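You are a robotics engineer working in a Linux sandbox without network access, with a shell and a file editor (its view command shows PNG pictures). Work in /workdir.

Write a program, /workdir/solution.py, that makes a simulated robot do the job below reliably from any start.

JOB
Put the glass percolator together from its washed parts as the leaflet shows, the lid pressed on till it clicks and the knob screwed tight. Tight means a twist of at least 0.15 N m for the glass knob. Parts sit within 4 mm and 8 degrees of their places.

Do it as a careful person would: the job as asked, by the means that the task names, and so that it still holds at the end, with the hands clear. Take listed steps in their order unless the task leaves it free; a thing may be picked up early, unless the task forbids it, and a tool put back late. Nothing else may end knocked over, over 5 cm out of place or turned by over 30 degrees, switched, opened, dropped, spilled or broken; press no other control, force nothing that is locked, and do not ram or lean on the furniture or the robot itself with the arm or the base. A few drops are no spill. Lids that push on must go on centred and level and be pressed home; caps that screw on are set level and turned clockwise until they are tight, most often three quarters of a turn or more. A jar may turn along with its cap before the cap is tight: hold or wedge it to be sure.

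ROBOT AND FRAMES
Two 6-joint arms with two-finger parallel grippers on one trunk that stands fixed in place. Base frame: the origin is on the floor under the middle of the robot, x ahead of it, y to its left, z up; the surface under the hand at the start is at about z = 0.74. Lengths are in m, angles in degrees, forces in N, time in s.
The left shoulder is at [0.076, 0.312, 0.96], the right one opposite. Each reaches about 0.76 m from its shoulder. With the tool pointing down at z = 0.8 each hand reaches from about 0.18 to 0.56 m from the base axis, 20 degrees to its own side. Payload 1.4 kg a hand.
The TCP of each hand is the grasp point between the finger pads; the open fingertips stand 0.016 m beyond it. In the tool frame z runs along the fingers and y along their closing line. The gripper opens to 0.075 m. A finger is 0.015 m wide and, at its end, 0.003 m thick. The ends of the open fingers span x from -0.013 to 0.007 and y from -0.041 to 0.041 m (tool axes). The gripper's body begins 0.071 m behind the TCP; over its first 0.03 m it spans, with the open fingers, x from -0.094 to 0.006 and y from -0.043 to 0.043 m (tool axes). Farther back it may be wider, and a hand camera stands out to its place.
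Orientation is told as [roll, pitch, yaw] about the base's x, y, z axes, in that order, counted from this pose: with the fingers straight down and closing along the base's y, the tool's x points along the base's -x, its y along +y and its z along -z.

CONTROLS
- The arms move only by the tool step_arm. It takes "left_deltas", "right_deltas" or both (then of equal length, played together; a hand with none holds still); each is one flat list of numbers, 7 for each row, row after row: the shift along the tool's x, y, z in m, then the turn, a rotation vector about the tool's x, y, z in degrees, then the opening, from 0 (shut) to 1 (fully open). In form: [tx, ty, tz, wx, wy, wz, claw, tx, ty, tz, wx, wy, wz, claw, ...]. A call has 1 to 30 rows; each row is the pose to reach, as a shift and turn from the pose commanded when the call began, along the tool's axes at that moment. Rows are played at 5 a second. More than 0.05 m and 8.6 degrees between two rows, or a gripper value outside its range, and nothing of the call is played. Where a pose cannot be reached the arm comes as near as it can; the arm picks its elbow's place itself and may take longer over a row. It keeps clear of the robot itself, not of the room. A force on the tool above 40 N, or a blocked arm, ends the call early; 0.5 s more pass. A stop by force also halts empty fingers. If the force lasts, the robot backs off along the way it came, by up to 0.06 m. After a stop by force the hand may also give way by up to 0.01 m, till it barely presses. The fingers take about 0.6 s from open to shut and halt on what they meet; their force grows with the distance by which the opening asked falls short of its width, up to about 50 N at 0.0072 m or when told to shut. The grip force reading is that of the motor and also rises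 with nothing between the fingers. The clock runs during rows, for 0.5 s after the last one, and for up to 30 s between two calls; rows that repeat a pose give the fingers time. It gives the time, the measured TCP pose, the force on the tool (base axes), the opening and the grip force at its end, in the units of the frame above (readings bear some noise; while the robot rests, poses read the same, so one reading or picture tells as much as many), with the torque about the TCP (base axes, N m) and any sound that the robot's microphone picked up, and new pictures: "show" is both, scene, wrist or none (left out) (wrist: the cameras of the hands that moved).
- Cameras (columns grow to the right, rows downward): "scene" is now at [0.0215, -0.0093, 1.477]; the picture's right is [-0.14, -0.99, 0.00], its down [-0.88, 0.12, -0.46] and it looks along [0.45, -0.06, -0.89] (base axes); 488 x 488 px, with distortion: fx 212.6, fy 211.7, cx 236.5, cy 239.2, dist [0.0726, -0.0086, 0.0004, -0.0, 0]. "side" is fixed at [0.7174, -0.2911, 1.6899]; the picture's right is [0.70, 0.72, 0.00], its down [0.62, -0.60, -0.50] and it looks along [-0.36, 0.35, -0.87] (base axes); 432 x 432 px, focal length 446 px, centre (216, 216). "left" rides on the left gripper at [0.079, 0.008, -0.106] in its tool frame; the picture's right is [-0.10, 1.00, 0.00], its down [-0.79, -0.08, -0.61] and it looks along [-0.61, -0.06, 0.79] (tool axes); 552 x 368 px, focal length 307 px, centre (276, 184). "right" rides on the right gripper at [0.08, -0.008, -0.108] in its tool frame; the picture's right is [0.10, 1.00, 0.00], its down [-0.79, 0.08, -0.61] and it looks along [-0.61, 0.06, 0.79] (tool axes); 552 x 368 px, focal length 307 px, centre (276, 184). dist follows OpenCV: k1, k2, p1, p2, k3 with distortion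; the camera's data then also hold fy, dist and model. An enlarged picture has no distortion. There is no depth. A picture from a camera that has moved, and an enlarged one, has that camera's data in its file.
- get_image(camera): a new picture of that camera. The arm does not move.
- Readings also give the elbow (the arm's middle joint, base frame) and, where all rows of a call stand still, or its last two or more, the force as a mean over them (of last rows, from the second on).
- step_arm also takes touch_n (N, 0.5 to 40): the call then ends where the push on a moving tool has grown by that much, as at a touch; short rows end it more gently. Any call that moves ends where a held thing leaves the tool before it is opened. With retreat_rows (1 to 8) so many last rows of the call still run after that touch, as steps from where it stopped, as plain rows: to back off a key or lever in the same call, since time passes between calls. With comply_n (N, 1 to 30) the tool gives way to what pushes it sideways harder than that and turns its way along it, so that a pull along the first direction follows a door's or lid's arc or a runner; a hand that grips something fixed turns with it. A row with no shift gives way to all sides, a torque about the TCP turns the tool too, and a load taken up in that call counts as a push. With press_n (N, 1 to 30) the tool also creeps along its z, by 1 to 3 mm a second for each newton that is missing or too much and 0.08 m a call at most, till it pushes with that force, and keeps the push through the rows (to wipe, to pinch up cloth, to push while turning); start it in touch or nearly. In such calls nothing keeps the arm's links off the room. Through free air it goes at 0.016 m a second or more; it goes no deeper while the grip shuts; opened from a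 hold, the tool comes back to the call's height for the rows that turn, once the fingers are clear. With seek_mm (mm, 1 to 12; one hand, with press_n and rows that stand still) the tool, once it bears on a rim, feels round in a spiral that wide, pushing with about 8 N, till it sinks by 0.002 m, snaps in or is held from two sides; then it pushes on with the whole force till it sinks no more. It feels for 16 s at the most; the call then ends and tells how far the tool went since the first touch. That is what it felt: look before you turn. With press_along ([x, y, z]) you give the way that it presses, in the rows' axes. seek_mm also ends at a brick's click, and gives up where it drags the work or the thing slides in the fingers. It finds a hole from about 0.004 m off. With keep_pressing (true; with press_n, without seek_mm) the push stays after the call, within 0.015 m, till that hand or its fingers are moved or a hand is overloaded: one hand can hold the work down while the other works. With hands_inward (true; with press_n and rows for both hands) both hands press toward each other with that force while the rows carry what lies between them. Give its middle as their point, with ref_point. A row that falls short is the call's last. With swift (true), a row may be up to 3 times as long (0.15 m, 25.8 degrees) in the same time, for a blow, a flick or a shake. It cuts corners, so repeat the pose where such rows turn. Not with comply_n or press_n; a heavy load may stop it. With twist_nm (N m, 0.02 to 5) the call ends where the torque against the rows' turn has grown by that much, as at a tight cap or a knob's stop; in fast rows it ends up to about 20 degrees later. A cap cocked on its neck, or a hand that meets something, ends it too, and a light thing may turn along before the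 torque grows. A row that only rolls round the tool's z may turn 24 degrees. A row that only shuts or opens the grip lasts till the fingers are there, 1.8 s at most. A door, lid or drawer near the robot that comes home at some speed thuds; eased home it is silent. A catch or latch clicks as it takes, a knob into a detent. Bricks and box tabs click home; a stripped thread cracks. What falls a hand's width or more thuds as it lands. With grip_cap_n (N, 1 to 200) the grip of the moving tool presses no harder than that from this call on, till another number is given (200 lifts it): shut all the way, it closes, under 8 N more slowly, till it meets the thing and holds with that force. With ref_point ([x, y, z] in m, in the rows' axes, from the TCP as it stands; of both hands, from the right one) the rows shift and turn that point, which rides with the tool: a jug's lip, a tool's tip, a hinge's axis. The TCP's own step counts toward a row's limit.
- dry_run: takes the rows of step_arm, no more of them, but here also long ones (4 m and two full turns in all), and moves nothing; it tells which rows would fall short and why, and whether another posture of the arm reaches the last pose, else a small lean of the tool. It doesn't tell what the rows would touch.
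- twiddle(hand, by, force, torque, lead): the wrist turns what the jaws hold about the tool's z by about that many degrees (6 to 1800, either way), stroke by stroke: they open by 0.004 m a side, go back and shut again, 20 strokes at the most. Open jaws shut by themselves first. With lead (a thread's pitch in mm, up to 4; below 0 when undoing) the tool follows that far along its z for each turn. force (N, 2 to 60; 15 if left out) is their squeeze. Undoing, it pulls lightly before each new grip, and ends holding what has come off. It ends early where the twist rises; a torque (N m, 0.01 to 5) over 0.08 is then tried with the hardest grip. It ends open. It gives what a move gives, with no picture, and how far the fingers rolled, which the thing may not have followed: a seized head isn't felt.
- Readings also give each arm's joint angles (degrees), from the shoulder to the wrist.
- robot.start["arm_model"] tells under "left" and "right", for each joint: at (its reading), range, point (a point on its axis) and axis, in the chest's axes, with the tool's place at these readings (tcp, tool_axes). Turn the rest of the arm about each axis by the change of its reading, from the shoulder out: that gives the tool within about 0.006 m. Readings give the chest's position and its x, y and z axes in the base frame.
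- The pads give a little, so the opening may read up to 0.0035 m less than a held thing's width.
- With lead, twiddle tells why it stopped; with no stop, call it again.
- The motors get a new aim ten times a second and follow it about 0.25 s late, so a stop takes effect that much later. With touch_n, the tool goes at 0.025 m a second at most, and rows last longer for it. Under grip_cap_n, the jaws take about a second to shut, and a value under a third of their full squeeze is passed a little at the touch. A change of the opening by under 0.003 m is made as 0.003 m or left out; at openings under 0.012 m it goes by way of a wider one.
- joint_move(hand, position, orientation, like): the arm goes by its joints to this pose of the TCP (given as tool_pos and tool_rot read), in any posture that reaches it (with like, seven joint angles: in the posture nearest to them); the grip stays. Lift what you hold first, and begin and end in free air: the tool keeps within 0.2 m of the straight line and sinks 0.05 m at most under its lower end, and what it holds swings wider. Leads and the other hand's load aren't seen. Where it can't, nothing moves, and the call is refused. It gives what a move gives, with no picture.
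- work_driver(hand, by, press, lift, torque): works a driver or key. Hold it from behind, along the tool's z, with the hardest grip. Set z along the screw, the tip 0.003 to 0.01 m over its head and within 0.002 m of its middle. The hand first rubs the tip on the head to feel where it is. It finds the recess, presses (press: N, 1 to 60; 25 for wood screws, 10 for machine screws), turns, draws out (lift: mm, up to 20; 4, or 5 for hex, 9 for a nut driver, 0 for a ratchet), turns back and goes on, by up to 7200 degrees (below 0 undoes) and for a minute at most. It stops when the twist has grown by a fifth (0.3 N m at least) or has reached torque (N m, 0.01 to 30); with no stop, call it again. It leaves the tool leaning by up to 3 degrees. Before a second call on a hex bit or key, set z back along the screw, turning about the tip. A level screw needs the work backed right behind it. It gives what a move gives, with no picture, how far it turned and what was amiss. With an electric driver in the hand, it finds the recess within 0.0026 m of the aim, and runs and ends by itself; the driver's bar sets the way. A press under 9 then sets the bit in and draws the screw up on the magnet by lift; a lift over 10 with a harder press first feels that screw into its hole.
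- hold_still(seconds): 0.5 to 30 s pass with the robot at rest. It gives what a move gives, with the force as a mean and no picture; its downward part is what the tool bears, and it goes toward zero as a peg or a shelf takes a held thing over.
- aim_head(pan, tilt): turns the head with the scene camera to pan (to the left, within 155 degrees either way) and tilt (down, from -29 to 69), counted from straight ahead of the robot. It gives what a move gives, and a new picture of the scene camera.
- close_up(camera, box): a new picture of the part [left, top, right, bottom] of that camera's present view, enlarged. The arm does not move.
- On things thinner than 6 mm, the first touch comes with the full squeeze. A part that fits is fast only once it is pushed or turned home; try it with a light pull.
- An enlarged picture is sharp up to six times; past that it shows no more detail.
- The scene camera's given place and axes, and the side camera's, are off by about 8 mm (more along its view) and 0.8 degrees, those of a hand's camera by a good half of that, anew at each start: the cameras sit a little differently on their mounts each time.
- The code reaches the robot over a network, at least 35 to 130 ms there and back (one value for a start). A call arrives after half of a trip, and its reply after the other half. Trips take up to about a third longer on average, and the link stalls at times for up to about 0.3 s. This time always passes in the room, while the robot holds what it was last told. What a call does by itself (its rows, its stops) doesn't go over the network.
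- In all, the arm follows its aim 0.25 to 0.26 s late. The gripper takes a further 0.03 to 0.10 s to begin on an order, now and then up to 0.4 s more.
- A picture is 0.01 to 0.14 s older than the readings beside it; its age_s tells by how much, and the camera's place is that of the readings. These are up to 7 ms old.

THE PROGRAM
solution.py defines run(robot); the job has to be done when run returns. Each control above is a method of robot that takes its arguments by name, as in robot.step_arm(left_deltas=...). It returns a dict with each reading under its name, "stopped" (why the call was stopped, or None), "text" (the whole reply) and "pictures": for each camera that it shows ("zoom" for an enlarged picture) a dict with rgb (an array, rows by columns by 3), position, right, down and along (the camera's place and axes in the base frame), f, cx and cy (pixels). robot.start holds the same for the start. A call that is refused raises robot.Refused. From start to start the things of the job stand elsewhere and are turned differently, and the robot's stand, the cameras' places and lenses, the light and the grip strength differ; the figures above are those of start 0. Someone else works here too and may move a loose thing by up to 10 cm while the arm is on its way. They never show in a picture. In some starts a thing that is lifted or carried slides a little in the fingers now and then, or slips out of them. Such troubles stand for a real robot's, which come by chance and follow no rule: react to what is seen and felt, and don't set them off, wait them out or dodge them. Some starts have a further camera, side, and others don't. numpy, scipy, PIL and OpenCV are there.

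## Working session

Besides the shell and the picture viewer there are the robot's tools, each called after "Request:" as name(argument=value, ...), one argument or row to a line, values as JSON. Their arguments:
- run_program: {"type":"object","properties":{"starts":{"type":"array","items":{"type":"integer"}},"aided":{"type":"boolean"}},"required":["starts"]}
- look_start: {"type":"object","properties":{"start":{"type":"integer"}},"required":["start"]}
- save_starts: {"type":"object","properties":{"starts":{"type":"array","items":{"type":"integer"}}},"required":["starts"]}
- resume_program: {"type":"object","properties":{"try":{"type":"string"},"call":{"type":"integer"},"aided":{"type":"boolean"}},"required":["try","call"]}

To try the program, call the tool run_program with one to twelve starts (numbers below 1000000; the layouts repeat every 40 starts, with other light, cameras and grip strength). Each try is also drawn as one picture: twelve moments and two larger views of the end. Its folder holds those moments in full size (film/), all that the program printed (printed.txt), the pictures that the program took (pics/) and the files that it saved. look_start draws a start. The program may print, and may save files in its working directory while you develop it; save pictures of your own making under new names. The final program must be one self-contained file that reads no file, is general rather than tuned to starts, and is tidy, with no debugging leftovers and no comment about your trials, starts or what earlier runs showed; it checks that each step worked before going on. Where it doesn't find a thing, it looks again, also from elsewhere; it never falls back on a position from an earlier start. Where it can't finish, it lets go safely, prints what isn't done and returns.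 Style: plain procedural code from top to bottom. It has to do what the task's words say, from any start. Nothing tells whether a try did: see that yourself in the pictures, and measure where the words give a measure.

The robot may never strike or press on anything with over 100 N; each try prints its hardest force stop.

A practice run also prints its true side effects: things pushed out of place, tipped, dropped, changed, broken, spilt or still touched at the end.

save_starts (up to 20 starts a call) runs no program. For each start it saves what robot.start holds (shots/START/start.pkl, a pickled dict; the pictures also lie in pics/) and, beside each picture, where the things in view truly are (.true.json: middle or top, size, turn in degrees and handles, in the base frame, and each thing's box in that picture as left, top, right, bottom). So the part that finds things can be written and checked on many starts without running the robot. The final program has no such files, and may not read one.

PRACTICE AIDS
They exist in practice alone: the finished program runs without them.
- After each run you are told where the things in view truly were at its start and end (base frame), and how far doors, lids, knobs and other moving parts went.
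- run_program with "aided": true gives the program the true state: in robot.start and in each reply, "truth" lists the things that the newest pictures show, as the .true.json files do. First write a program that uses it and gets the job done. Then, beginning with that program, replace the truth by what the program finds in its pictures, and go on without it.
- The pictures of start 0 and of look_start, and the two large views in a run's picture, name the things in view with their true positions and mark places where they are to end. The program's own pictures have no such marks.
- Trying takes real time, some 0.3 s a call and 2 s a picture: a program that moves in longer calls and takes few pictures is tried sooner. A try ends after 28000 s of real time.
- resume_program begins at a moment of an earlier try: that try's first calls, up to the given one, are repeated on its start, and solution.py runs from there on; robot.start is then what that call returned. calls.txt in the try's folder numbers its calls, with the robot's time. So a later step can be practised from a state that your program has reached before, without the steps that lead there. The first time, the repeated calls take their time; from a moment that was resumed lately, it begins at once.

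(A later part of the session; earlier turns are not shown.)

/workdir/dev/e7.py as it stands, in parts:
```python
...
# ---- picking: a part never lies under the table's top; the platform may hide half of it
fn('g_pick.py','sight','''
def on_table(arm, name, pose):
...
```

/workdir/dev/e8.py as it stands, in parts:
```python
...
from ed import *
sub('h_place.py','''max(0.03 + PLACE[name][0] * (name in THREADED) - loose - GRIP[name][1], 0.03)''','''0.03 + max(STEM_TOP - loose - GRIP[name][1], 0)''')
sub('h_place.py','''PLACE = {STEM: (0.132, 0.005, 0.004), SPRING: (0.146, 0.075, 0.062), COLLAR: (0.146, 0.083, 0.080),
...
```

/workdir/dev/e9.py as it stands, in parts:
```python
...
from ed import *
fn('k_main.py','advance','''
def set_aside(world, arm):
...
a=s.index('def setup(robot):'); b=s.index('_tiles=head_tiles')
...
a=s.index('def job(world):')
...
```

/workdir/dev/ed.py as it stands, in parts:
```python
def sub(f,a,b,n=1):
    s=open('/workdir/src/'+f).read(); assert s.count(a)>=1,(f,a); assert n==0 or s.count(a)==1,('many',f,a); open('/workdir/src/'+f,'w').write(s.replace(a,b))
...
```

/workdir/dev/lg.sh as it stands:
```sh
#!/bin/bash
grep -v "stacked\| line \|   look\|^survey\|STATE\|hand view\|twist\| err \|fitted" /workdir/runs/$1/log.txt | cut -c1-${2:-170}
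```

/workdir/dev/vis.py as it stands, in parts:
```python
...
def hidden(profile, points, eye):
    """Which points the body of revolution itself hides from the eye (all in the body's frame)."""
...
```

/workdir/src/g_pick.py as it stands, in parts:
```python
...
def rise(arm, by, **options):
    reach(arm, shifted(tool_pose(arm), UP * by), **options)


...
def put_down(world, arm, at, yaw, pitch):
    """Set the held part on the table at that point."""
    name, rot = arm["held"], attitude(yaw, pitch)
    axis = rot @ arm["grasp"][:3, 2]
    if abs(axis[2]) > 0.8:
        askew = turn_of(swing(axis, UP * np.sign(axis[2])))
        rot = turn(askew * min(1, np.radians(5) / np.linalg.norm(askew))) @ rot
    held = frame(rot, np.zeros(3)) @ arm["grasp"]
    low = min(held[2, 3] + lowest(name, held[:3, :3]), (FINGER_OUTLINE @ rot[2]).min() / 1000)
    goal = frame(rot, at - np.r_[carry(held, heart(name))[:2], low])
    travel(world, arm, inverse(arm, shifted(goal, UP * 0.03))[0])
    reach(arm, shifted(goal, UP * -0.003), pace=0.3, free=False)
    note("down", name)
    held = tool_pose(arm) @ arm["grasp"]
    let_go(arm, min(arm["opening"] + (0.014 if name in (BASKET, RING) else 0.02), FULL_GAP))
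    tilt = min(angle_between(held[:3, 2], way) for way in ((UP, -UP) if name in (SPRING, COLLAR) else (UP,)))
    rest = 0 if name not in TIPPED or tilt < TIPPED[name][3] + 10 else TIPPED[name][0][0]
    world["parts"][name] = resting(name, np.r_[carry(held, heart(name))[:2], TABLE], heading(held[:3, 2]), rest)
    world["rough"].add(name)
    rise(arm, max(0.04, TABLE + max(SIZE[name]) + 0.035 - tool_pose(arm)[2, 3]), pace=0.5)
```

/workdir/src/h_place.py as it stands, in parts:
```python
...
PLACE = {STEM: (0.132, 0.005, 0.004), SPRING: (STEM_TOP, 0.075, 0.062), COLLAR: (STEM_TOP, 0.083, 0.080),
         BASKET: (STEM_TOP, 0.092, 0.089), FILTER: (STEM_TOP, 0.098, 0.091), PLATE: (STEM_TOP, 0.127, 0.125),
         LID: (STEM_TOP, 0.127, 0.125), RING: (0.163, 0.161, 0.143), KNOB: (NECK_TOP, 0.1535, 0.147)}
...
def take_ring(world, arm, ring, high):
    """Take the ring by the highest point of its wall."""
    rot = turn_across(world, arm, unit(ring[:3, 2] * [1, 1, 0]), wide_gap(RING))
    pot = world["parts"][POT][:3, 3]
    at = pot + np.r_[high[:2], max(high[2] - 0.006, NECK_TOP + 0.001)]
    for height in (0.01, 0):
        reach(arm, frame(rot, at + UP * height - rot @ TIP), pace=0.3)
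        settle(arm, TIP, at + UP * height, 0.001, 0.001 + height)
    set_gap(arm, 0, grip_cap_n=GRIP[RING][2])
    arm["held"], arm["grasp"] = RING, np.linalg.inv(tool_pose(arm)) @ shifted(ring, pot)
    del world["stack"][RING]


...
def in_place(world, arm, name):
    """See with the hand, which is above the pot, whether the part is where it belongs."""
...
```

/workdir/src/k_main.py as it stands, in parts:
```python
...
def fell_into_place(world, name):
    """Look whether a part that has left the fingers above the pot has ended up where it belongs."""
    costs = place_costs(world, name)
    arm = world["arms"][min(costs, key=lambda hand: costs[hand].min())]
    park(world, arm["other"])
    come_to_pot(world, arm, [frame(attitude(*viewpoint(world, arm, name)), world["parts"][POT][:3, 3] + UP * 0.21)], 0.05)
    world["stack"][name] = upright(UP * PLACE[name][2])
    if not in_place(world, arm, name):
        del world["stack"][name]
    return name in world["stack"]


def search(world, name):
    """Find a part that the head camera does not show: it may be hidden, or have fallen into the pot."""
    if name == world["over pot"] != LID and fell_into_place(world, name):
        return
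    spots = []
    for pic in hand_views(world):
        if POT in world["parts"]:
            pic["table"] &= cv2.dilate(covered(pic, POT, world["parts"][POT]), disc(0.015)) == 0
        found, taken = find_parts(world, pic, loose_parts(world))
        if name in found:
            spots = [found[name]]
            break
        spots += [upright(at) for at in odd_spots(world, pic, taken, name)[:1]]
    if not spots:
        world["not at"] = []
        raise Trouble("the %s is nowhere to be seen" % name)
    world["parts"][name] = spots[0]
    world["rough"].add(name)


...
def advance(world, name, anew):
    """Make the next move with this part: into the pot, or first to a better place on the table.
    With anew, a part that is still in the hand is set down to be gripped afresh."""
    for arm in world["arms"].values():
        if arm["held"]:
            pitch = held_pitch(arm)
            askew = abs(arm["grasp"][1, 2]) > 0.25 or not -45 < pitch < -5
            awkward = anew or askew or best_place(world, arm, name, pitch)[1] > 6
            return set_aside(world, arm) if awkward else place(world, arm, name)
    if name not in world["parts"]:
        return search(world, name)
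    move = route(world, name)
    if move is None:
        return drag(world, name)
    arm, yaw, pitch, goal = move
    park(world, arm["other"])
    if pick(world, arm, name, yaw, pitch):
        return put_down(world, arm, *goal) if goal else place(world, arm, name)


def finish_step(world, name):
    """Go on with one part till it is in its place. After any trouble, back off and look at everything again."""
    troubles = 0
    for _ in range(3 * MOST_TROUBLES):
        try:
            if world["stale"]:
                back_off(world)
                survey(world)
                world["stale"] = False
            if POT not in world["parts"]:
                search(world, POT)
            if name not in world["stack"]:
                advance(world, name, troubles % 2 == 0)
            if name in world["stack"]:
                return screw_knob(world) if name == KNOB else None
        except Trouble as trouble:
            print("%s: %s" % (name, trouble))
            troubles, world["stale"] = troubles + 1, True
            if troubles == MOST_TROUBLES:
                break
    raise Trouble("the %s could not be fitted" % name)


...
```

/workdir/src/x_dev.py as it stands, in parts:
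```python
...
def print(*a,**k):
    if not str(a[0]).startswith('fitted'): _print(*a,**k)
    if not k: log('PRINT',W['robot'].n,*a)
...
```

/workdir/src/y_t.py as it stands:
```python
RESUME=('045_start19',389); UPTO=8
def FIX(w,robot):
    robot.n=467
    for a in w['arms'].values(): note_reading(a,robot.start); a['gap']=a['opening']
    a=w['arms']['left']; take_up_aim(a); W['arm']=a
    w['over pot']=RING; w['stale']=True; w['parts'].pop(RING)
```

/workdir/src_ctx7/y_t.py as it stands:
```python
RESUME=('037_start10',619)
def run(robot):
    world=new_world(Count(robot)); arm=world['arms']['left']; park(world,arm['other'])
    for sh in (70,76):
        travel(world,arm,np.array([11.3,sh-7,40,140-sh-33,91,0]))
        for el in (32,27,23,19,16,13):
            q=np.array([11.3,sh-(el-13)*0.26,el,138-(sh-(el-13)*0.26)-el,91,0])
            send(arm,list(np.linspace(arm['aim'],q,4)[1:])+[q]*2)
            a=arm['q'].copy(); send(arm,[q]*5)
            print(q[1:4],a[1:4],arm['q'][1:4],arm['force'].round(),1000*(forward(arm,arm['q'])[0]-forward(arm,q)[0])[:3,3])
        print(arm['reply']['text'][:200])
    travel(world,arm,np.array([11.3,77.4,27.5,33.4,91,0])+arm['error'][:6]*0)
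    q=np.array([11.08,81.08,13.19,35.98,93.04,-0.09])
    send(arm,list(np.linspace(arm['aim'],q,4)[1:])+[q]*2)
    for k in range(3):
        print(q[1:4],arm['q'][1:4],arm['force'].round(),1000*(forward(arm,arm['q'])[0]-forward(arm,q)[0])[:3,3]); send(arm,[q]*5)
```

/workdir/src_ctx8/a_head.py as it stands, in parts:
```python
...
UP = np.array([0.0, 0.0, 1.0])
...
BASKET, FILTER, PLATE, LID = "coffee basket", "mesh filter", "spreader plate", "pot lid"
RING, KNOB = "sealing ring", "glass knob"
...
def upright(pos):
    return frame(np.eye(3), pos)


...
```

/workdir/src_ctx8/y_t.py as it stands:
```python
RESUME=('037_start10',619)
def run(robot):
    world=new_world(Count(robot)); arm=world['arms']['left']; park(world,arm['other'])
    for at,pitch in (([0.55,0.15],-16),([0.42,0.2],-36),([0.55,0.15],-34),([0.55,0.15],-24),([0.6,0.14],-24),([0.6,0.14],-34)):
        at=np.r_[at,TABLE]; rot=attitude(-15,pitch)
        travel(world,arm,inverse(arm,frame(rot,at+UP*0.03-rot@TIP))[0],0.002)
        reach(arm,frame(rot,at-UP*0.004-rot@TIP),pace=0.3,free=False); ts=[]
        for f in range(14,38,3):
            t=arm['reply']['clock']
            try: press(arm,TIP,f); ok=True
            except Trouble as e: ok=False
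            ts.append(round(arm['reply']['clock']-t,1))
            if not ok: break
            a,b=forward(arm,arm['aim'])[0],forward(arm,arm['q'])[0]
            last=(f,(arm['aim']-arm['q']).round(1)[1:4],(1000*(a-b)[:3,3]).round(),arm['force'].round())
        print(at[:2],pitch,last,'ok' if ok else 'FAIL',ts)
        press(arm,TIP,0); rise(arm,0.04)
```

```bash
cd /workdir && python3 - <<'E'
import sys; sys.path.insert(0,'dev')
from ed import *
sub('h_place.py','''    del world["stack"][RING]
''','')
sub('k_main.py','''            troubles, world["stale"] = troubles + 1, True
''','''            troubles, world["stale"] = troubles + 1, True
            if name == RING:
                # The ring counts only once it has been seen to lie flat.
                world["stack"].pop(RING, None)
''')
sub('k_main.py','''    if name == world["over pot"] != LID and fell_into_place(world, name):
        return
''','')
sub('k_main.py','''it may be hidden, or have fallen into the pot."""''','''it may be hidden."""''')
sub('k_main.py','''    if name not in world["parts"]:
        return search(world, name)
''','''    lost = name not in world["parts"] or name in world["rough"]
    if lost and name == world["over pot"] != LID and fell_into_place(world, name):
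        return
    if name not in world["parts"]:
        return search(world, name)
''')
sub('k_main.py','''    world["stack"][name] = upright(UP * PLACE[name][2])
    if not in_place(world, arm, name):
        del world["stack"][name]
    return name in world["stack"]''','''    world["stack"][name] = upright(UP * PLACE[name][2])
    if in_place(world, arm, name):
        world["parts"].pop(name, None)
        return True
    del world["stack"][name]
    if name in world["parts"]:
        world["over pot"] = None
    return False''')
sub('g_pick.py','''    world["rough"].add(name)
    rise(arm, max(''','''    world["rough"].add(name)
    world["over pot"] = None
    rise(arm, max(''')
E
grep "twist\|stroke\|tight\|PRINT.*knob" runs/045_start16/log.txt | cut -c1-150 | tail -32
```

```text
  502 stroke knob left=0.0 pitch=-16.0 first=89.44 last=-30.56
  527 twist knob by=12.0 torque=0.06 extra=-0.02 force=16.0 true-pot [0.08 0.89] z 152 tilt 0 F [-5. -3. 16.] yaws [74.0, -129.0, -59.0]
  563 twist knob by=12.0 torque=0.07 extra=-0.01 force=16.0 true-pot [0.08 0.89] z 151 tilt 0 F [-4. -3. 16.] yaws [-44.0, -129.0, -59.0]
  588 twist knob by=12.0 torque=0.04 extra=-0.04 force=16.0 true-pot [-1.1   0.78] z 151 tilt 0 F [-4. -2. 16.] yaws [-163.0, -130.0, -60.0]
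  624 twist knob by=12.0 torque=0.08 extra=0.0 force=16.0 true-pot [-1.1   0.78] z 150 tilt 0 F [-3. -2. 16.] yaws [78.0, -130.0, -60.0]
  666 twist knob by=12.0 torque=0.11 extra=0.04 force=16.0 true-pot [-0.1   0.78] z 149 tilt 0 F [-3. -2. 16.] yaws [-41.0, -130.0, -60.0]
  702 twist knob by=12.0 torque=0.07 extra=-0.0 force=16.0 true-pot [-0.1   0.78] z 149 tilt 0 F [-3. -2. 17.] yaws [-161.0, -130.0, -60.0]
  727 twist knob by=12.0 torque=0.09 extra=0.02 force=16.0 true-pot [-0.1   0.78] z 148 tilt 0 F [-3. -2. 16.] yaws [81.0, -130.0, -60.0]
  763 twist knob by=12.0 torque=0.12 extra=0.05 force=16.0 true-pot [-0.1   0.78] z 147 tilt 0 F [-4. -2. 16.] yaws [-38.0, -130.0, -60.0]
  796 twist knob by=12.0 torque=0.08 extra=0.01 force=16.0 true-pot [-0.1   0.78] z 147 tilt 0 F [-4. -2. 16.] yaws [-157.0, -130.0, -60.0]
  823 twist knob by=108.0 torque=0.18 extra=0.11 force=16.0 true-pot [-0.01  1.31] z 147 tilt 0 F [-0.  0. 11.] yaws [-180.0, -136.0, -65.0]
  826 twist knob by=96.0 torque=0.28 extra=0.2 force=27.0 true-pot [-0.2   1.22] z 147 tilt 0 F [ 2. -0. 23.] yaws [175.0, -139.0, -66.0]
  828 twist knob by=90.0 torque=0.27 extra=0.19 force=27.0 true-pot [-0.58  1.06] z 147 tilt 0 F [ 1. -1. 22.] yaws [170.0, -143.0, -68.0]
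  830 twist knob by=84.0 torque=0.28 extra=0.21 force=27.0 true-pot [ 0.23 -0.02] z 147 tilt 0 F [ 2.  0. 24.] yaws [166.0, -147.0, -69.0]
  836 tight knob  true-pot [ 0.23 -0.02] z 147 tilt 0 F [-3. -3. -2.] yaws [165.0, -147.0, -69.0]
PRINT 836 fitted: the glass knob
PRINT 839 END 1331s [('stem', 4, 0), ('spring', 62, 0), ('collar', 80, 0), ('basket', 89, 0), ('filter', 91, 0), ('plate', 125, 0), ('lid', 125, 0), (
```

```bash
cd /workdir && cat > dev/final.py <<'E'
import glob,re,ast,sys
src=''.join(open(f).read().strip('\n')+'\n\n\n' for f in sorted(glob.glob('/workdir/src/[a-w]_*.py')))
src=''.join(l for l in src.splitlines(True) if not re.match(r'\s*note\(',l)).rstrip('\n')+'\n'
tree=ast.parse(src)
out=sys.argv[1] if len(sys.argv)>1 else '/workdir/solution.py'
open(out,'w').write(src)
loads=[n.id for n in ast.walk(tree) if isinstance(n,ast.Name) and isinstance(n.ctx,ast.Load)]
top=set()
for n in tree.body:
    if isinstance(n,(ast.FunctionDef,ast.ClassDef)): top.add(n.name)
    elif isinstance(n,ast.Assign): top|={x.id for t in n.targets for x in ast.walk(t) if isinstance(x,ast.Name)}
    elif isinstance(n,(ast.Import,ast.ImportFrom)): top|={(a.asname or a.name) for a in n.names}
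print('unused top',[t for t in top if t not in loads])
import builtins
for f in tree.body:
    if isinstance(f,ast.FunctionDef):
        st={n.id for n in ast.walk(f) if isinstance(n,ast.Name) and isinstance(n.ctx,ast.Store)}|{a.arg for a in ast.walk(f) if isinstance(a,ast.arg)}|{h.name for h in ast.walk(f) if isinstance(h,ast.ExceptHandler) and h.name}
        ld={n.id for n in ast.walk(f) if isinstance(n,ast.Name) and isinstance(n.ctx,ast.Load)}
        if st-ld-{'_'}: print(f.name,'unused',st-ld-{'_'})
        if ld-st-top-set(dir(builtins)): print(f.name,'UNDEFINED',ld-st-top-set(dir(builtins)))
        if st&top: print(f.name,'shadows',st&top)
L=src.splitlines(); print(len(L),'lines; over 130:',sum(len(l)>130 for l in L),'over 120:',sum(len(l)>120 for l in L))
E
python3 dev/final.py tmp/final.py; echo > src/y_t.py; dev/b.sh x_dev.py y_t.py
```

```text
unused top ['run']
posts shadows {'reach'}
raised shadows {'reach'}
edge_offsets shadows {'reach'}
behind_solid shadows {'rise'}
fit shadows {'reach'}
polish shadows {'sight'}
hand_picture shadows {'covered'}
standing_things shadows {'foot'}
candidates shadows {'on_table'}
find_parts shadows {'place'}
on_table shadows {'sight'}
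moves_tipped unused {'rests'}
2237 lines; over 130: 16 over 120: 61
```

Request:
run_program(
  starts=[25,27,42,46,50,60,63,66],
  aided=true,
)

```text
start 25: the program ran to its end; ended at 902 s after 652 calls; force stops 0; side effects: none; picture: runs/050_start25/film.png
truly, at the start (base frame, m): percolator pot middle [0.525, 0.32, 0.806], turned -82.0 degrees; pump stem middle [0.536, 0.026, 0.811], turned 134.0 degrees; basket spring middle [0.486, 0.102, 0.749], turned 128.0 degrees; brass collar middle [0.29, 0.347, 0.744], turned -174.0 degrees; coffee basket middle [0.279, -0.124, 0.758], turned 98.0 degrees; mesh filter middle [0.577, -0.271, 0.75], turned -163.0 degrees; spreader plate middle [0.294, 0.247, 0.748], turned -85.0 degrees; sealing ring middle [0.376, 0.245, 0.762], turned -91.0 degrees; pot lid middle [0.335, 0.024, 0.756], turned -99.0 degrees; glass knob middle [0.435, -0.28, 0.754], turned -68.0 degrees; draining board middle [0.376, 0.295, 0.75], turned -91.0 degrees; coffee bag middle [0.813, -0.451, 0.847], turned -104.0 degrees
truly, at the end (base frame, m): percolator pot middle [0.525, 0.32, 0.806], turned -82.0 degrees; pump stem middle [0.522, 0.333, 0.815], turned 168.0 degrees; basket spring middle [0.521, 0.333, 0.811], turned 155.0 degrees; brass collar middle [0.522, 0.333, 0.824], turned 150.0 degrees; coffee basket middle [0.358, -0.15, 0.758], turned -167.0 degrees; mesh filter middle [0.577, -0.271, 0.75], turned -163.0 degrees; spreader plate middle [0.294, 0.247, 0.748], turned -85.0 degrees; sealing ring middle [0.376, 0.245, 0.762], turned -91.0 degrees; pot lid middle [0.335, 0.024, 0.756], turned -99.0 degrees; glass knob middle [0.435, -0.28, 0.754], turned -68.0 degrees; draining board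 middle [0.376, 0.295, 0.75], turned -91.0 degrees
brass collar: the brass collar is not under the hand
coffee basket: the left arm stopped: stopped in row 8 (left hand): the held thing left the tool; the commanded pose is now the measured one
coffee basket: the coffee basket is not under the hand
giving up: the coffee basket could not be fitted
not done: coffee basket, mesh filter, spreader plate, pot lid, sealing ring, glass knob
END 814s [('stem', 4, 0), ('spring', 62, 0), ('collar', 80, 0), ('basket', 0, 0), ('filter', 0, 0), ('plate', 0, 0), ('lid', 0, 0), ('ring', 20, 0), ('knob', 0, 0)]

start 27: the program ran to its end; ended at 1148 s after 834 calls; force stops 0; side effects: none; picture: runs/050_start27/film.png
truly, at the start (base frame, m): percolator pot middle [0.457, -0.092, 0.806], turned 71.0 degrees; pump stem middle [0.541, 0.138, 0.811], turned 39.0 degrees; basket spring middle [0.288, 0.221, 0.749], turned 45.0 degrees; brass collar middle [0.304, 0.271, 0.744], turned -120.0 degrees; coffee basket middle [0.444, 0.095, 0.758], turned 26.0 degrees; mesh filter middle [0.541, -0.329, 0.75], turned -62.0 degrees; spreader plate middle [0.545, 0.264, 0.748], turned 32.0 degrees; sealing ring middle [0.41, 0.198, 0.762], turned -98.0 degrees; pot lid middle [0.309, -0.227, 0.756], turned 99.0 degrees; glass knob middle [0.282, -0.345, 0.754], turned -54.0 degrees; draining board middle [0.417, 0.248, 0.75], turned -98.0 degrees
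truly, at the end (base frame, m): percolator pot middle [0.456, -0.092, 0.806], turned 66.0 degrees; pump stem middle [0.45, -0.104, 0.815], turned -7.0 degrees; basket spring middle [0.449, -0.103, 0.811], turned 50.0 degrees; brass collar middle [0.449, -0.104, 0.824], turned -102.0 degrees; coffee basket middle [0.449, -0.104, 0.847], turned 4.0 degrees; mesh filter middle [0.449, -0.104, 0.841], turned -21.0 degrees; spreader plate middle [0.45, -0.104, 0.872], turned -14.0 degrees; sealing ring middle [0.451, -0.104, 0.885], turned -157.0 degrees; pot lid middle [0.451, -0.104, 0.881], turned 68.0 degrees; glass knob middle [0.451, -0.104, 0.901], turned -117.0 degrees
The percolator is put together.
END 1401s [('stem', 4, 0), ('spring', 62, 0), ('collar', 80, 0), ('basket', 89, 0), ('filter', 91, 0), ('plate', 125, 0), ('lid', 125, 0), ('ring', 143, 0), ('knob', 147, 0)]

start 42: the program ran to its end; ended at 1061 s after 759 calls; force stops 0; side effects: none; picture: runs/050_start42/film.png
truly, at the start (base frame, m): percolator pot middle [0.441, 0.005, 0.806], turned -177.0 degrees; pump stem middle [0.599, 0.111, 0.811], turned 129.0 degrees; basket spring middle [0.598, 0.196, 0.749], turned -179.0 degrees; brass collar middle [0.437, 0.299, 0.744], turned -133.0 degrees; coffee basket middle [0.446, -0.116, 0.758], turned -59.0 degrees; mesh filter middle [0.439, -0.337, 0.75], turned 116.0 degrees; spreader plate middle [0.679, -0.063, 0.748], turned -91.0 degrees; sealing ring middle [0.416, 0.118, 0.762], turned -64.0 degrees; pot lid middle [0.512, -0.232, 0.756], turned 98.0 degrees; glass knob middle [0.535, -0.418, 0.754], turned -93.0 degrees; draining board middle [0.394, 0.163, 0.75], turned -64.0 degrees
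truly, at the end (base frame, m): percolator pot middle [0.436, 0.007, 0.806], turned 172.0 degrees; pump stem middle [0.448, 0.005, 0.815], turned 100.0 degrees; basket spring middle [0.448, 0.005, 0.811], turned 171.0 degrees; brass collar middle [0.448, 0.005, 0.824], turned -151.0 degrees; coffee basket middle [0.447, 0.005, 0.847], turned -38.0 degrees; mesh filter middle [0.446, 0.005, 0.841], turned 135.0 degrees; spreader plate middle [0.447, 0.005, 0.872], turned -80.0 degrees; sealing ring middle [0.449, 0.005, 0.885], turned 4.0 degrees; pot lid middle [0.449, 0.005, 0.881], turned 65.0 degrees; glass knob middle [0.449, 0.005, 0.901], turned -70.0 degrees
pot lid: the right arm stopped: stopped in row 6 (right hand): the held thing left the tool; the commanded pose is now the measured one
The percolator is put together.
END 1341s [('stem', 4, 0), ('spring', 62, 0), ('collar', 80, 0), ('basket', 89, 0), ('filter', 91, 0), ('plate', 125, 0), ('lid', 125, 0), ('ring', 143, 0), ('knob', 147, 0)]

start 46: the program ran to its end; ended at 470 s after 284 calls; force stops 0; side effects: none; picture: runs/050_start46/film.png
truly, at the start (base frame, m): percolator pot middle [0.453, -0.078, 0.806], turned -92.0 degrees; pump stem middle [0.518, 0.212, 0.811], turned 28.0 degrees; basket spring middle [0.415, 0.059, 0.749], turned 65.0 degrees; brass collar middle [0.338, 0.013, 0.744], turned 108.0 degrees; coffee basket middle [0.526, -0.306, 0.758], turned 104.0 degrees; mesh filter middle [0.346, -0.068, 0.75], turned 76.0 degrees; spreader plate middle [0.617, 0.183, 0.748], turned -94.0 degrees; sealing ring middle [0.319, 0.24, 0.762], turned -106.0 degrees; pot lid middle [0.384, -0.275, 0.756], turned -2.0 degrees; glass knob middle [0.547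, -0.087, 0.754], turned 44.0 degrees; draining board middle [0.333, 0.288, 0.75], turned -106.0 degrees
truly, at the end (base frame, m): percolator pot middle [0.453, -0.078, 0.806], turned -92.0 degrees; pump stem middle [0.453, -0.066, 0.815], turned 9.0 degrees; basket spring middle [0.42, -0.057, 0.757], turned -15.0 degrees; brass collar middle [0.338, 0.013, 0.744], turned 108.0 degrees; coffee basket middle [0.526, -0.306, 0.758], turned 104.0 degrees; mesh filter middle [0.346, -0.068, 0.75], turned 76.0 degrees; spreader plate middle [0.617, 0.183, 0.748], turned -94.0 degrees; sealing ring middle [0.319, 0.24, 0.762], turned -106.0 degrees; pot lid middle [0.384, -0.275, 0.756], turned -2.0 degrees; glass knob middle [0.547, -0.087, 0.754], turned 44.0 degrees; draining board middle [0.333, 0.288, 0.75], turned -106.0 degrees
basket spring: the right arm stopped: stopped in row 4 (right hand): the held thing left the tool; the commanded pose is now the measured one
basket spring: the right arm stopped: stopped in row 8 (right hand): the held thing left the tool; the commanded pose is now the measured one
basket spring: the basket spring is not where it was
basket spring: the basket spring is not where it was
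basket spring: the basket spring is not where it was
basket spring: the basket spring is not where it was
basket spring: the basket spring is not under the hand
basket spring: the basket spring is not where it was
giving up: the basket spring could not be fitted
not done: basket spring, brass collar, coffee basket, mesh filter, spreader plate, pot lid, sealing ring, glass knob
END 436s [('stem', 4, 0), ('spring', 8, 90), ('collar', 0, 0), ('basket', 0, 0), ('filter', 0, 0), ('plate', 0, 0), ('lid', 0, 0), ('ring', 20, 0), ('knob', 0, 0)]

start 50: the program ran to its end; ended at 1376 s after 959 calls; force stops 0; side effects: none; picture: runs/050_start50/film.png
truly, at the start (base frame, m): percolator pot middle [0.44, -0.02, 0.806], turned 113.0 degrees; pump stem middle [0.206, 0.272, 0.811], turned 140.0 degrees; basket spring middle [0.264, 0.538, 0.749], turned -60.0 degrees; brass collar middle [0.378, 0.319, 0.744], turned -177.0 degrees; coffee basket middle [0.502, 0.133, 0.758], turned -116.0 degrees; mesh filter middle [0.687, 0.103, 0.75], turned -66.0 degrees; spreader plate middle [0.526, 0.312, 0.748], turned -80.0 degrees; sealing ring middle [0.202, 0.395, 0.762], turned -33.0 degrees; pot lid middle [0.331, 0.229, 0.756], turned -15.0 degrees; glass knob middle [0.723, 0.179, 0.754], turned -81.0 degrees; draining board middle [0.159, 0.421, 0.75], turned -33.0 degrees; leaflet middle [0.588, 0.48, 0.873], turned -43.0 degrees
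truly, at the end (base frame, m): percolator pot middle [0.438, -0.021, 0.806], turned 106.0 degrees; pump stem middle [0.441, -0.032, 0.815], turned 78.0 degrees; basket spring middle [0.441, -0.032, 0.811], turned 153.0 degrees; brass collar middle [0.441, -0.032, 0.824], turned 120.0 degrees; coffee basket middle [0.441, -0.032, 0.847], turned -144.0 degrees; mesh filter middle [0.441, -0.032, 0.841], turned -108.0 degrees; spreader plate middle [0.441, -0.032, 0.872], turned -127.0 degrees; sealing ring middle [0.442, -0.034, 0.885], turned -131.0 degrees; pot lid middle [0.442, -0.033, 0.881], turned -30.0 degrees; glass knob middle [0.442, -0.033, 0.901], turned -137.0 degrees; draining board middle [0.16, 0.42, 0.75], turned -33.0 degrees
pump stem: the pump stem is not in the fingers
sealing ring: the sealing ring is not in the fingers
The percolator is put together.
END 1546s [('stem', 4, 0), ('spring', 62, 0), ('collar', 80, 0), ('basket', 89, 0), ('filter', 91, 0), ('plate', 125, 0), ('lid', 125, 0), ('ring', 143, 0), ('knob', 147, 0)]

start 60: the program ran to its end; ended at 1157 s after 811 calls; force stops 0; side effects: none; picture: runs/050_start60/film.png
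truly, at the start (base frame, m): percolator pot middle [0.404, -0.127, 0.806], turned -34.0 degrees; pump stem middle [0.595, -0.107, 0.811], turned -83.0 degrees; basket spring middle [0.597, 0.182, 0.749], turned 84.0 degrees; brass collar middle [0.736, 0.045, 0.744], turned 62.0 degrees; coffee basket middle [0.506, -0.411, 0.758], turned 120.0 degrees; mesh filter middle [0.506, -0.295, 0.75], turned -122.0 degrees; spreader plate middle [0.57, 0.006, 0.748], turned 123.0 degrees; sealing ring middle [0.33, 0.024, 0.762], turned -113.0 degrees; pot lid middle [0.351, -0.328, 0.756], turned -78.0 degrees; glass knob middle [0.383, -0.454, 0.754], turned 15.0 degrees; draining board middle [0.35, 0.07, 0.75], turned -113.0 degrees
truly, at the end (base frame, m): percolator pot middle [0.404, -0.126, 0.806], turned -34.0 degrees; pump stem middle [0.392, -0.119, 0.815], turned -79.0 degrees; basket spring middle [0.391, -0.118, 0.811], turned 76.0 degrees; brass collar middle [0.392, -0.119, 0.824], turned 70.0 degrees; coffee basket middle [0.391, -0.119, 0.847], turned 131.0 degrees; mesh filter middle [0.391, -0.119, 0.841], turned -109.0 degrees; spreader plate middle [0.391, -0.119, 0.872], turned 101.0 degrees; sealing ring middle [0.394, -0.119, 0.885], turned 109.0 degrees; pot lid middle [0.393, -0.119, 0.881], turned -57.0 degrees; glass knob middle [0.393, -0.119, 0.901], turned 54.0 degrees
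brass collar: the brass collar is not under the hand
coffee basket: the right arm stopped: stopped in row 6 (right hand): the held thing left the tool; the commanded pose is now the measured one
The percolator is put together.
END 1368s [('stem', 4, 0), ('spring', 62, 0), ('collar', 80, 0), ('basket', 89, 0), ('filter', 91, 0), ('plate', 125, 0), ('lid', 125, 0), ('ring', 143, 0), ('knob', 147, 0)]

start 63: the program ran to its end; ended at 1117 s after 811 calls; force stops 0; side effects: none; picture: runs/050_start63/film.png
truly, at the start (base frame, m): percolator pot middle [0.533, -0.124, 0.806], turned -177.0 degrees; pump stem middle [0.587, -0.02, 0.811], turned -32.0 degrees; basket spring middle [0.45, 0.363, 0.749], turned -122.0 degrees; brass collar middle [0.507, 0.018, 0.744], turned -2.0 degrees; coffee basket middle [0.438, -0.234, 0.758], turned 75.0 degrees; mesh filter middle [0.775, -0.233, 0.75], turned -22.0 degrees; spreader plate middle [0.403, 0.106, 0.748], turned 1.0 degrees; sealing ring middle [0.535, 0.204, 0.762], turned -79.0 degrees; pot lid middle [0.573, -0.33, 0.756], turned 100.0 degrees; glass knob middle [0.405, -0.022, 0.754], turned 79.0 degrees; draining board middle [0.526, 0.254, 0.75], turned -79.0 degrees
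truly, at the end (base frame, m): percolator pot middle [0.528, -0.124, 0.806], turned 176.0 degrees; pump stem middle [0.541, -0.126, 0.815], turned -30.0 degrees; basket spring middle [0.541, -0.125, 0.811], turned 155.0 degrees; brass collar middle [0.541, -0.126, 0.824], turned -36.0 degrees; coffee basket middle [0.541, -0.126, 0.847], turned 80.0 degrees; mesh filter middle [0.541, -0.126, 0.841], turned 4.0 degrees; spreader plate middle [0.541, -0.125, 0.872], turned -32.0 degrees; sealing ring middle [0.542, -0.125, 0.885], turned -145.0 degrees; pot lid middle [0.541, -0.125, 0.881], turned 106.0 degrees; glass knob middle [0.541, -0.125, 0.901], turned 33.0 degrees
The percolator is put together.
END 1389s [('stem', 4, 0), ('spring', 62, 0), ('collar', 80, 0), ('basket', 89, 0), ('filter', 91, 0), ('plate', 125, 0), ('lid', 125, 0), ('ring', 143, 0), ('knob', 147, 0)]

start 66: the program ran to its end; ended at 1136 s after 762 calls; force stops 0; side effects: none; picture: runs/050_start66/film.png
truly, at the start (base frame, m): percolator pot middle [0.418, -0.256, 0.806], turned -165.0 degrees; pump stem middle [0.589, -0.025, 0.811], turned -157.0 degrees; basket spring middle [0.483, 0.242, 0.746], turned -133.0 degrees; brass collar middle [0.585, 0.163, 0.744], turned 14.0 degrees; coffee basket middle [0.484, -0.132, 0.758], turned 5.0 degrees; mesh filter middle [0.571, -0.214, 0.75], turned 29.0 degrees; spreader plate middle [0.514, 0.212, 0.748], turned -95.0 degrees; sealing ring middle [0.35, 0.129, 0.762], turned -89.0 degrees; pot lid middle [0.44, -0.452, 0.756], turned -6.0 degrees; glass knob middle [0.582, -0.384, 0.754], turned -16.0 degrees; draining board middle [0.349, 0.179, 0.75], turned -89.0 degrees
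truly, at the end (base frame, m): percolator pot middle [0.419, -0.257, 0.806], turned -166.0 degrees; pump stem middle [0.431, -0.254, 0.815], turned 180.0 degrees; basket spring middle [0.43, -0.254, 0.811], turned 65.0 degrees; brass collar middle [0.431, -0.254, 0.824], turned -37.0 degrees; coffee basket middle [0.43, -0.254, 0.847], turned -11.0 degrees; mesh filter middle [0.43, -0.254, 0.841], turned 55.0 degrees; spreader plate middle [0.431, -0.254, 0.872], turned -152.0 degrees; sealing ring middle [0.432, -0.254, 0.885], turned -109.0 degrees; pot lid middle [0.432, -0.254, 0.881], turned 14.0 degrees; glass knob middle [0.432, -0.254, 0.901], turned -17.0 degrees
basket spring: the basket spring is not where it was
The percolator is put together.
END 1399s [('stem', 4, 0), ('spring', 62, 0), ('collar', 80, 0), ('basket', 89, 0), ('filter', 91, 0), ('plate', 125, 0), ('lid', 125, 0), ('ring', 143, 0), ('knob', 147, 0)]
```

```bash
cd /workdir && dev/lg.sh 050_start25 175 | sed -n '/route collar/,$p' | head -60
```

```text
  100 route collar cost=1.49 left=1.0 yaw=72.84 pitch=-22.0 goal=0.0
PRINT 105 brass collar: the brass collar is not under the hand
  106 trouble collar  true-pot [-187.36  101.31] z 0 tilt 0 F [-0.  1. -0.]
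  118 route collar cost=0.75 left=1.0 yaw=26.34 pitch=-28.0 goal=0.0
  130 picked collar grasp=[ 2.47  0.   19.1 ] open=18.2 pitch=-27.43 roll=-0.26 true-pot [-183.36  102.31] z 48 tilt 1 | bel [-183.94  101.53   47.18] F [1. 0. 0.]
  147 entered collar ok=1.0 true-pot [-2.36  1.31] z 139 tilt 1 | bel [ -1.63  -0.56 139.48] F [ 0. -0.  0.]
  149 lowered collar  true-pot [-1.36  1.31] z 88 tilt 0 | bel [-0.58  0.07 88.22] F [0. 1. 0.]
  152 released collar  true-pot [-1.36  1.31] z 80 tilt 0 F [ 0.  0. -0.]
  155 route basket cost=0.01 left=1.0 yaw=-61.81 pitch=-22.0 goal=0.0
  174 picked basket grasp=[10.59 -0.2  39.48] open=11.8 pitch=-22.16 roll=0.32 true-pot [-243.36 -456.69] z 46 tilt 0 | bel [-246.09 -460.39   47.39] F [ 2. -1. -0.]
  !! 175 stopped in row 8 (left hand): the held thing left the tool; the commanded pose is now the measured one []
PRINT 175 coffee basket: the left arm stopped: stopped in row 8 (left hand): the held thing left the tool; the commanded pose is now the measured one
  176 trouble basket  true-pot [-103.36 -425.69] z -7 tilt 90 | bel [-149.18 -388.5    86.91] F [-0. -0. -1.]
  193 route basket cost=0.44 left=1.0 yaw=-45.29 pitch=-28.0 goal=0.0
  tipped coffee basket s0.74 at [412.52 -91.13 771.29] axis [ 1.    0.06 -0.01]
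  196 route basket cost=20.3 left=0.0 yaw=3.72 pitch=-22.0 goal=[  0.46  -0.42   0.74 -16.7  -22.  ]
  213 picked basket grasp=[15.91 -0.09  3.77] open=57.8 pitch=-113.69 roll=0.18 true-pot [-104.36 -425.69] z 37 tilt 90 | bel [-130.27 -438.52   68.9 ] F [ 0. -0. -1.]
  216 down basket  true-pot [ -67.36 -754.69] z -5 tilt 90 | bel [ -92.33 -753.73   26.21] F [ 0.  0. -0.]
  218 route basket cost=20.04 left=0.0 yaw=-16.8 pitch=-22.0 goal=[  0.46  -0.42   0.74 -16.7  -22.  ]
  232 picked basket grasp=[15.29  0.32  3.53] open=57.8 pitch=-114.75 roll=-0.48 true-pot [ -66.36 -754.69] z 38 tilt 90 | bel [ -91.18 -753.73   69.13] F [-0.  0. -0.]
  235 down basket  true-pot [ -66.36 -754.69] z -4 tilt 91 | bel [ -90.49 -752.76   27.57] F [ 0.  0. -0.]
  237 route basket cost=20.05 left=0.0 yaw=-17.09 pitch=-22.0 goal=[  0.46  -0.42   0.74 -16.7  -22.  ]
  tipped coffee basket s0.61 at [ 443.7  -414.85  762.72] axis [ 0.96 -0.28 -0.07]
  254 picked basket grasp=[14.94  0.1   4.09] open=57.8 pitch=-114.31 roll=0.04 true-pot [ -59.36 -755.69] z 39 tilt 90 | bel [ -84.23 -754.62   70.57] F [ 1.  0. -1.]
  257 down basket  true-pot [ -68.36 -753.69] z -4 tilt 90 | bel [ -92.91 -753.23   27.01] F [-1.  0. -1.]
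  259 route basket cost=20.05 left=0.0 yaw=-16.71 pitch=-22.0 goal=[  0.46  -0.42   0.74 -16.7  -22.  ]
  277 picked basket grasp=[14.42  0.39  3.5 ] open=58.5 pitch=-114.25 roll=-0.7 true-pot [ -65.36 -758.69] z 37 tilt 90 | bel [ -90.26 -757.36   70.18] F [ 1.  0. -1.]
  280 down basket  true-pot [ -67.36 -753.69] z -7 tilt 91 | bel [ -91.18 -752.5    26.32] F [ 1. -0. -1.]
  282 route basket cost=20.05 left=0.0 yaw=-17.42 pitch=-22.0 goal=[  0.46  -0.42   0.74 -16.7  -22.  ]
  295 picked basket grasp=[14.87  0.18  3.84] open=59.3 pitch=-114.31 roll=-0.33 true-pot [ -67.36 -759.69] z 33 tilt 90 | bel [ -92.69 -758.56   69.12] F [-1.  0.  0.]
  298 down basket  true-pot [ -67.36 -753.69] z -8 tilt 90 | bel [ -92.   -752.34   27.84] F [-1.  2. -1.]
  300 route basket cost=20.05 left=0.0 yaw=-17.03 pitch=-22.0 goal=[  0.46  -0.42   0.74 -16.7  -22.  ]
  315 picked basket grasp=[15.09  0.4   4.6 ] open=57.8 pitch=-115.08 roll=-1.21 true-pot [ -69.36 -757.69] z 32 tilt 91 | bel [ -93.39 -755.07   69.59] F [-1. -0. -1.]
  318 down basket  true-pot [ -66.36 -755.69] z -8 tilt 91 | bel [ -89.98 -753.45   29.26] F [-1.  1. -0.]
  320 route basket cost=20.05 left=0.0 yaw=-17.91 pitch=-22.0 goal=[  0.46  -0.42   0.74 -16.7  -22.  ]
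  335 picked basket grasp=[14.56  0.25  4.78] open=57.8 pitch=-114.48 roll=-0.25 true-pot [ -64.36 -757.69] z 33 tilt 90 | bel [ -89.53 -756.93   70.09] F [ 1.  0. -0.]
  338 down basket  true-pot [ -68.36 -754.69] z -11 tilt 91 | bel [ -92.81 -754.11   26.45] F [-0.  1. -0.]
  340 route basket cost=20.05 left=0.0 yaw=-17.14 pitch=-22.0 goal=[  0.46  -0.42   0.74 -16.7  -22.  ]
  tipped coffee basket s0.61 at [ 437.15 -413.23  762.52] axis [ 0.96 -0.28 -0.07]
  355 picked basket grasp=[14.4   0.24  3.71] open=57.8 pitch=-114.41 roll=-0.42 true-pot [ -66.36 -753.69] z 34 tilt 90 | bel [ -91.48 -752.47   70.91] F [ 1. -1.  0.]
  358 down basket  true-pot [ -66.36 -753.69] z -9 tilt 90 | bel [ -90.54 -753.01   28.19] F [-1. -0. -1.]
  360 route basket cost=20.05 left=0.0 yaw=-17.05 pitch=-22.0 goal=[  0.46  -0.42   0.74 -16.7  -22.  ]
  376 picked basket grasp=[14.2   0.33  3.28] open=59.3 pitch=-114.32 roll=-0.64 true-pot [ -59.36 -752.69] z 33 tilt 90 | bel [ -84.12 -750.14   69.44] F [ 1. -0. -0.]
  379 down basket  true-pot [ -68.36 -754.69] z -10 tilt 91 | bel [ -92.07 -753.27   26.58] F [ 1. -1. -1.]
  381 route basket cost=20.05 left=0.0 yaw=-17.39 pitch=-22.0 goal=[  0.46  -0.42   0.74 -16.7  -22.  ]
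  396 picked basket grasp=[14.04  0.31  4.13] open=57.8 pitch=-114.45 roll=-0.64 true-pot [ -63.36 -762.69] z 32 tilt 90 | bel [ -88.45 -760.43   69.01] F [ 1. -0. -1.]
  399 down basket  true-pot [ -66.36 -754.69] z -10 tilt 90 | bel [ -90.42 -752.94   27.03] F [-1.  0. -2.]
  401 route basket cost=20.05 left=0.0 yaw=-17.38 pitch=-22.0 goal=[  0.46  -0.42   0.74 -16.7  -22.  ]
  420 picked basket grasp=[15.36  0.34  4.23] open=57.8 pitch=-114.47 roll=-0.75 true-pot [ -63.36 -756.69] z 32 tilt 90 | bel [ -88.32 -755.31   69.55] F [ 1.  0. -0.]
  423 down basket  true-pot [ -67.36 -755.69] z -9 tilt 91 | bel [ -91.42 -753.51   28.18] F [ 1. -1. -0.]
  425 route basket cost=20.05 left=0.0 yaw=-17.4 pitch=-22.0 goal=[  0.46  -0.42   0.74 -16.7  -22.  ]
  tipped coffee basket s0.68 at [ 438.21 -414.35  762.55] axis [ 0.95 -0.29 -0.08]
  442 picked basket grasp=[15.94  0.45  3.58] open=57.8 pitch=-114.88 roll=-0.89 true-pot [ -67.36 -755.69] z 34 tilt 90 | bel [ -92.43 -754.56   71.25] F [-1.  0. -1.]
  445 down basket  true-pot [ -66.36 -755.69] z -9 tilt 91 | bel [ -90.19 -754.37   28.16] F [ 1. -0. -0.]
  447 route basket cost=20.05 left=0.0 yaw=-17.62 pitch=-22.0 goal=[  0.46  -0.42   0.74 -16.7  -22.  ]
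  465 picked basket grasp=[15.2   0.23  5.32] open=57.8 pitch=-114.61 roll=-0.37 true-pot [ -65.36 -756.69] z 30 tilt 90 | bel [ -90.03 -755.05   67.32] F [ 1. -0. -1.]
  468 down basket  true-pot [ -66.36 -756.69] z -8 tilt 90 | bel [ -90.45 -754.67   28.82] F [ 0.  1. -1.]
  470 route basket cost=20.05 left=0.0 yaw=-17.23 pitch=-22.0 goal=[  0.46  -0.42   0.74 -16.7  -22.  ]
  485 picked basket grasp=[14.46  0.35  5.57] open=57.8 pitch=-114.23 roll=-0.74 true-pot [ -64.36 -757.69] z 31 tilt 90 | bel [ -88.83 -756.02   68.41] F [-0. -0. -0.]
  488 down basket  true-pot [ -66.36 -754.69] z -9 tilt 90 | bel [ -90.72 -752.69   27.83] F [-1.  0. -1.]
```

```bash
cd /workdir && grep -v "^survey\|STATE\| err " runs/050_start46/log.txt | sed -n '/route spring/,$p' | cut -c1-180 | head -70
```

```text
  69 route spring cost=0.86 left=0.0 yaw=45.9 pitch=-22.0 goal=0.0
   look basket spring s0.52 d [19.41 20.68 -4.7 ] tilt [ 3.53 -0.39]
   look basket spring s0.42 d [-2.83 -2.15 -0.03] tilt [1.59 2.66]
   look basket spring s0.45 d [-0.24 -0.99  1.24] tilt [2.11 3.04]
   look basket spring s0.43 d [-0.4   0.2   0.18] tilt [2.04 3.2 ]
  131 picked spring grasp=[ 6.13  0.32 22.46] open=12.7 pitch=-25.01 roll=0.64 true-pot [-41.41 122.21] z 39 tilt 0 | bel [-43.41 125.45  36.72] F [-0. -1. -0.]
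   look basket spring s0.46 d [-0.29  0.04  0.19] tilt [-0.54 -0.53]
   look percolator pot s0.69 d [-3.44 -5.52  3.65] tilt [-2.67 -0.94]
   stacked pump stem s0.52 top [  0.65   0.19 146.13] z 4.1 tilt [0.03 0.21]
   look basket spring s0.44 d [-0.13 -0.11  0.08] tilt [0.28 0.12]
   look percolator pot s0.64 d [-0.2   1.51  0.88] tilt [-0.26 -0.19]
  139 line spring step=[ 0.27  0.77 -0.29] miss=2.04 q=[31.56 28.47 83.65 43.06 95.62 15.39]
   look basket spring s0.44 d [ 0.29  0.13 -0.24] tilt [ 0.41 -0.25]
   look percolator pot s0.65 d [ 0.45 -0.52 -0.25] tilt [-0.22 -0.17]
  147 line spring step=[-0.07  0.75  0.15] miss=0.63 q=[31.81 28.5  83.61 42.71 95.6  15.4 ]
   look basket spring s0.44 d [-0.34 -0.15  0.26] tilt [0.19 0.06]
   look percolator pot s0.65 d [-0.33  0.9   0.06] tilt [-0.31 -0.13]
  150 line spring step=[ 0.18  0.8  -0.2 ] miss=1.35 q=[31.71 28.46 83.67 42.89 95.69 15.4 ]
   look basket spring s0.46 d [-0.06  0.01  0.04] tilt [-0.07 -0.26]
   look percolator pot s0.65 d [ 0.19 -0.55 -0.11] tilt [-0.29 -0.05]
  161 line spring step=[-0.06  0.85  0.08] miss=0.46 q=[31.89 28.48 83.6  42.71 95.7  15.3 ]
  165 entered spring ok=1.0 true-pot [-7.41 -0.79] z 145 tilt 5 | bel [ -0.17  -0.15 139.75] F [0. 1. 1.]
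  !! 166 stopped in row 4 (right hand): the held thing left the tool; the commanded pose is now the measured one []
PRINT 166 basket spring: the right arm stopped: stopped in row 4 (right hand): the held thing left the tool; the commanded pose is now the measured one
  167 trouble spring  true-pot [-28.41   9.21] z 9 tilt 89 | bel [  7.14   4.7  132.15] F [-2.  0.  4.]
  !! 168 stopped in row 8 (right hand): the held thing left the tool; the commanded pose is now the measured one []
PRINT 168 basket spring: the right arm stopped: stopped in row 8 (right hand): the held thing left the tool; the commanded pose is now the measured one
  169 trouble spring  true-pot [-33.41   9.21] z 8 tilt 90 | bel [  7.06   4.04 176.17] F [ 1.  0. -2.]
   look percolator pot s0.75 d [3.24 1.26 2.32] tilt [-0.05 -0.04]
   stacked basket spring s0.11 top [ 0.  0. 80.] z 62.0 tilt [0. 0.]
  187 route spring cost=6.22 left=0.0 yaw=-81.58 pitch=10.0 goal=[ 0.46 -0.24  0.74 23.53 10.  ]
   look basket spring s0.10 d [-1.03  5.99  0.14] tilt [0.52 0.52]
  tipped basket spring s0.18 at [517.69 -94.94 742.2 ] axis [1.   0.01 0.  ]
PRINT 191 basket spring: the basket spring is not where it was
  192 trouble spring  true-pot [-33.41   9.21] z 8 tilt 90 F [-0. -0. -0.]
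  205 route spring drag=3.64 left=1.0 how=[54.54  0.  ] shift=[-0.06 -0.06  0.  ]
   look basket spring s0.14 d [ 46.15   4.98 -30.29] tilt [-0.83 -1.45]
  tipped basket spring s0.15 at [328.46 358.33 757.74] axis [-0.82  0.58  0.01]
PRINT 208 basket spring: the basket spring is not where it was
  209 trouble spring  true-pot [-33.41   9.21] z 8 tilt 90 F [-0. -2. -1.]
  221 route spring cost=4.05 left=0.0 yaw=67.17 pitch=-34.0 goal=0.0
   look basket spring s0.18 d [45.18 43.56  1.69] tilt [ 0.11 -0.95]
  tipped basket spring s0.19 at [281.44 237.84 779.12] axis [-0.92  0.4   0.03]
PRINT 225 basket spring: the basket spring is not where it was
  226 trouble spring  true-pot [-33.41   9.21] z 8 tilt 90 F [-0. -0. -0.]
  239 route spring cost=2.03 left=1.0 yaw=-56.08 pitch=-34.0 goal=0.0
   look basket spring s0.19 d [ -8.56 -23.15  25.1 ] tilt [-0.26  2.25]
  tipped basket spring s0.18 at [295.06 302.08 796.48] axis [-0.31  0.95 -0.  ]
PRINT 243 basket spring: the basket spring is not where it was
  244 trouble spring  true-pot [-33.41   9.21] z 8 tilt 90 F [ 1.  0. -1.]
  257 route spring cost=6.87 left=1.0 yaw=25.03 pitch=-28.0 goal=0.0
   look basket spring s0.27 d [ 31.2   10.38 -77.46] tilt [-1.   -1.05]
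  tipped basket spring s0.16 at [394.54 348.36 759.56] axis [-0.37  0.93 -0.06]
   look basket spring s0.06 d [10.58  2.82 -1.01] tilt [0.57 0.44]
   look basket spring s0.08 d [  9.95   3.25 -16.89] tilt [-1.96  0.67]
PRINT 264 basket spring: the basket spring is not under the hand
  265 trouble spring  true-pot [-33.41   9.21] z 8 tilt 90 F [-0. -0. -1.]
  277 route spring cost=8.27 left=1.0 yaw=40.03 pitch=-34.0 goal=0.0
   look basket spring s0.06 d [-17.82  18.79 -15.19] tilt [-1.61 -3.18]
  tipped basket spring s0.10 at [384.06 348.06 742.82] axis [0.3  0.95 0.01]
PRINT 280 basket spring: the basket spring is not where it was
PRINT 280 giving up: the basket spring could not be fitted
  281 trouble spring  true-pot [-33.41   9.21] z 8 tilt 90 F [ 1. -0. -0.]
PRINT 283 not done: basket spring, brass collar, coffee basket, mesh filter, spreader plate, pot lid, sealing ring, glass knob
PRINT 284 END 436s [('stem', 4, 0), ('spring', 8, 90), ('collar', 0, 0), ('basket', 0, 0), ('filter', 0, 0), ('plate', 0, 0), ('lid', 0, 0), ('ring', 20, 0), ('knob', 0, 0)]
peak MB 407
```

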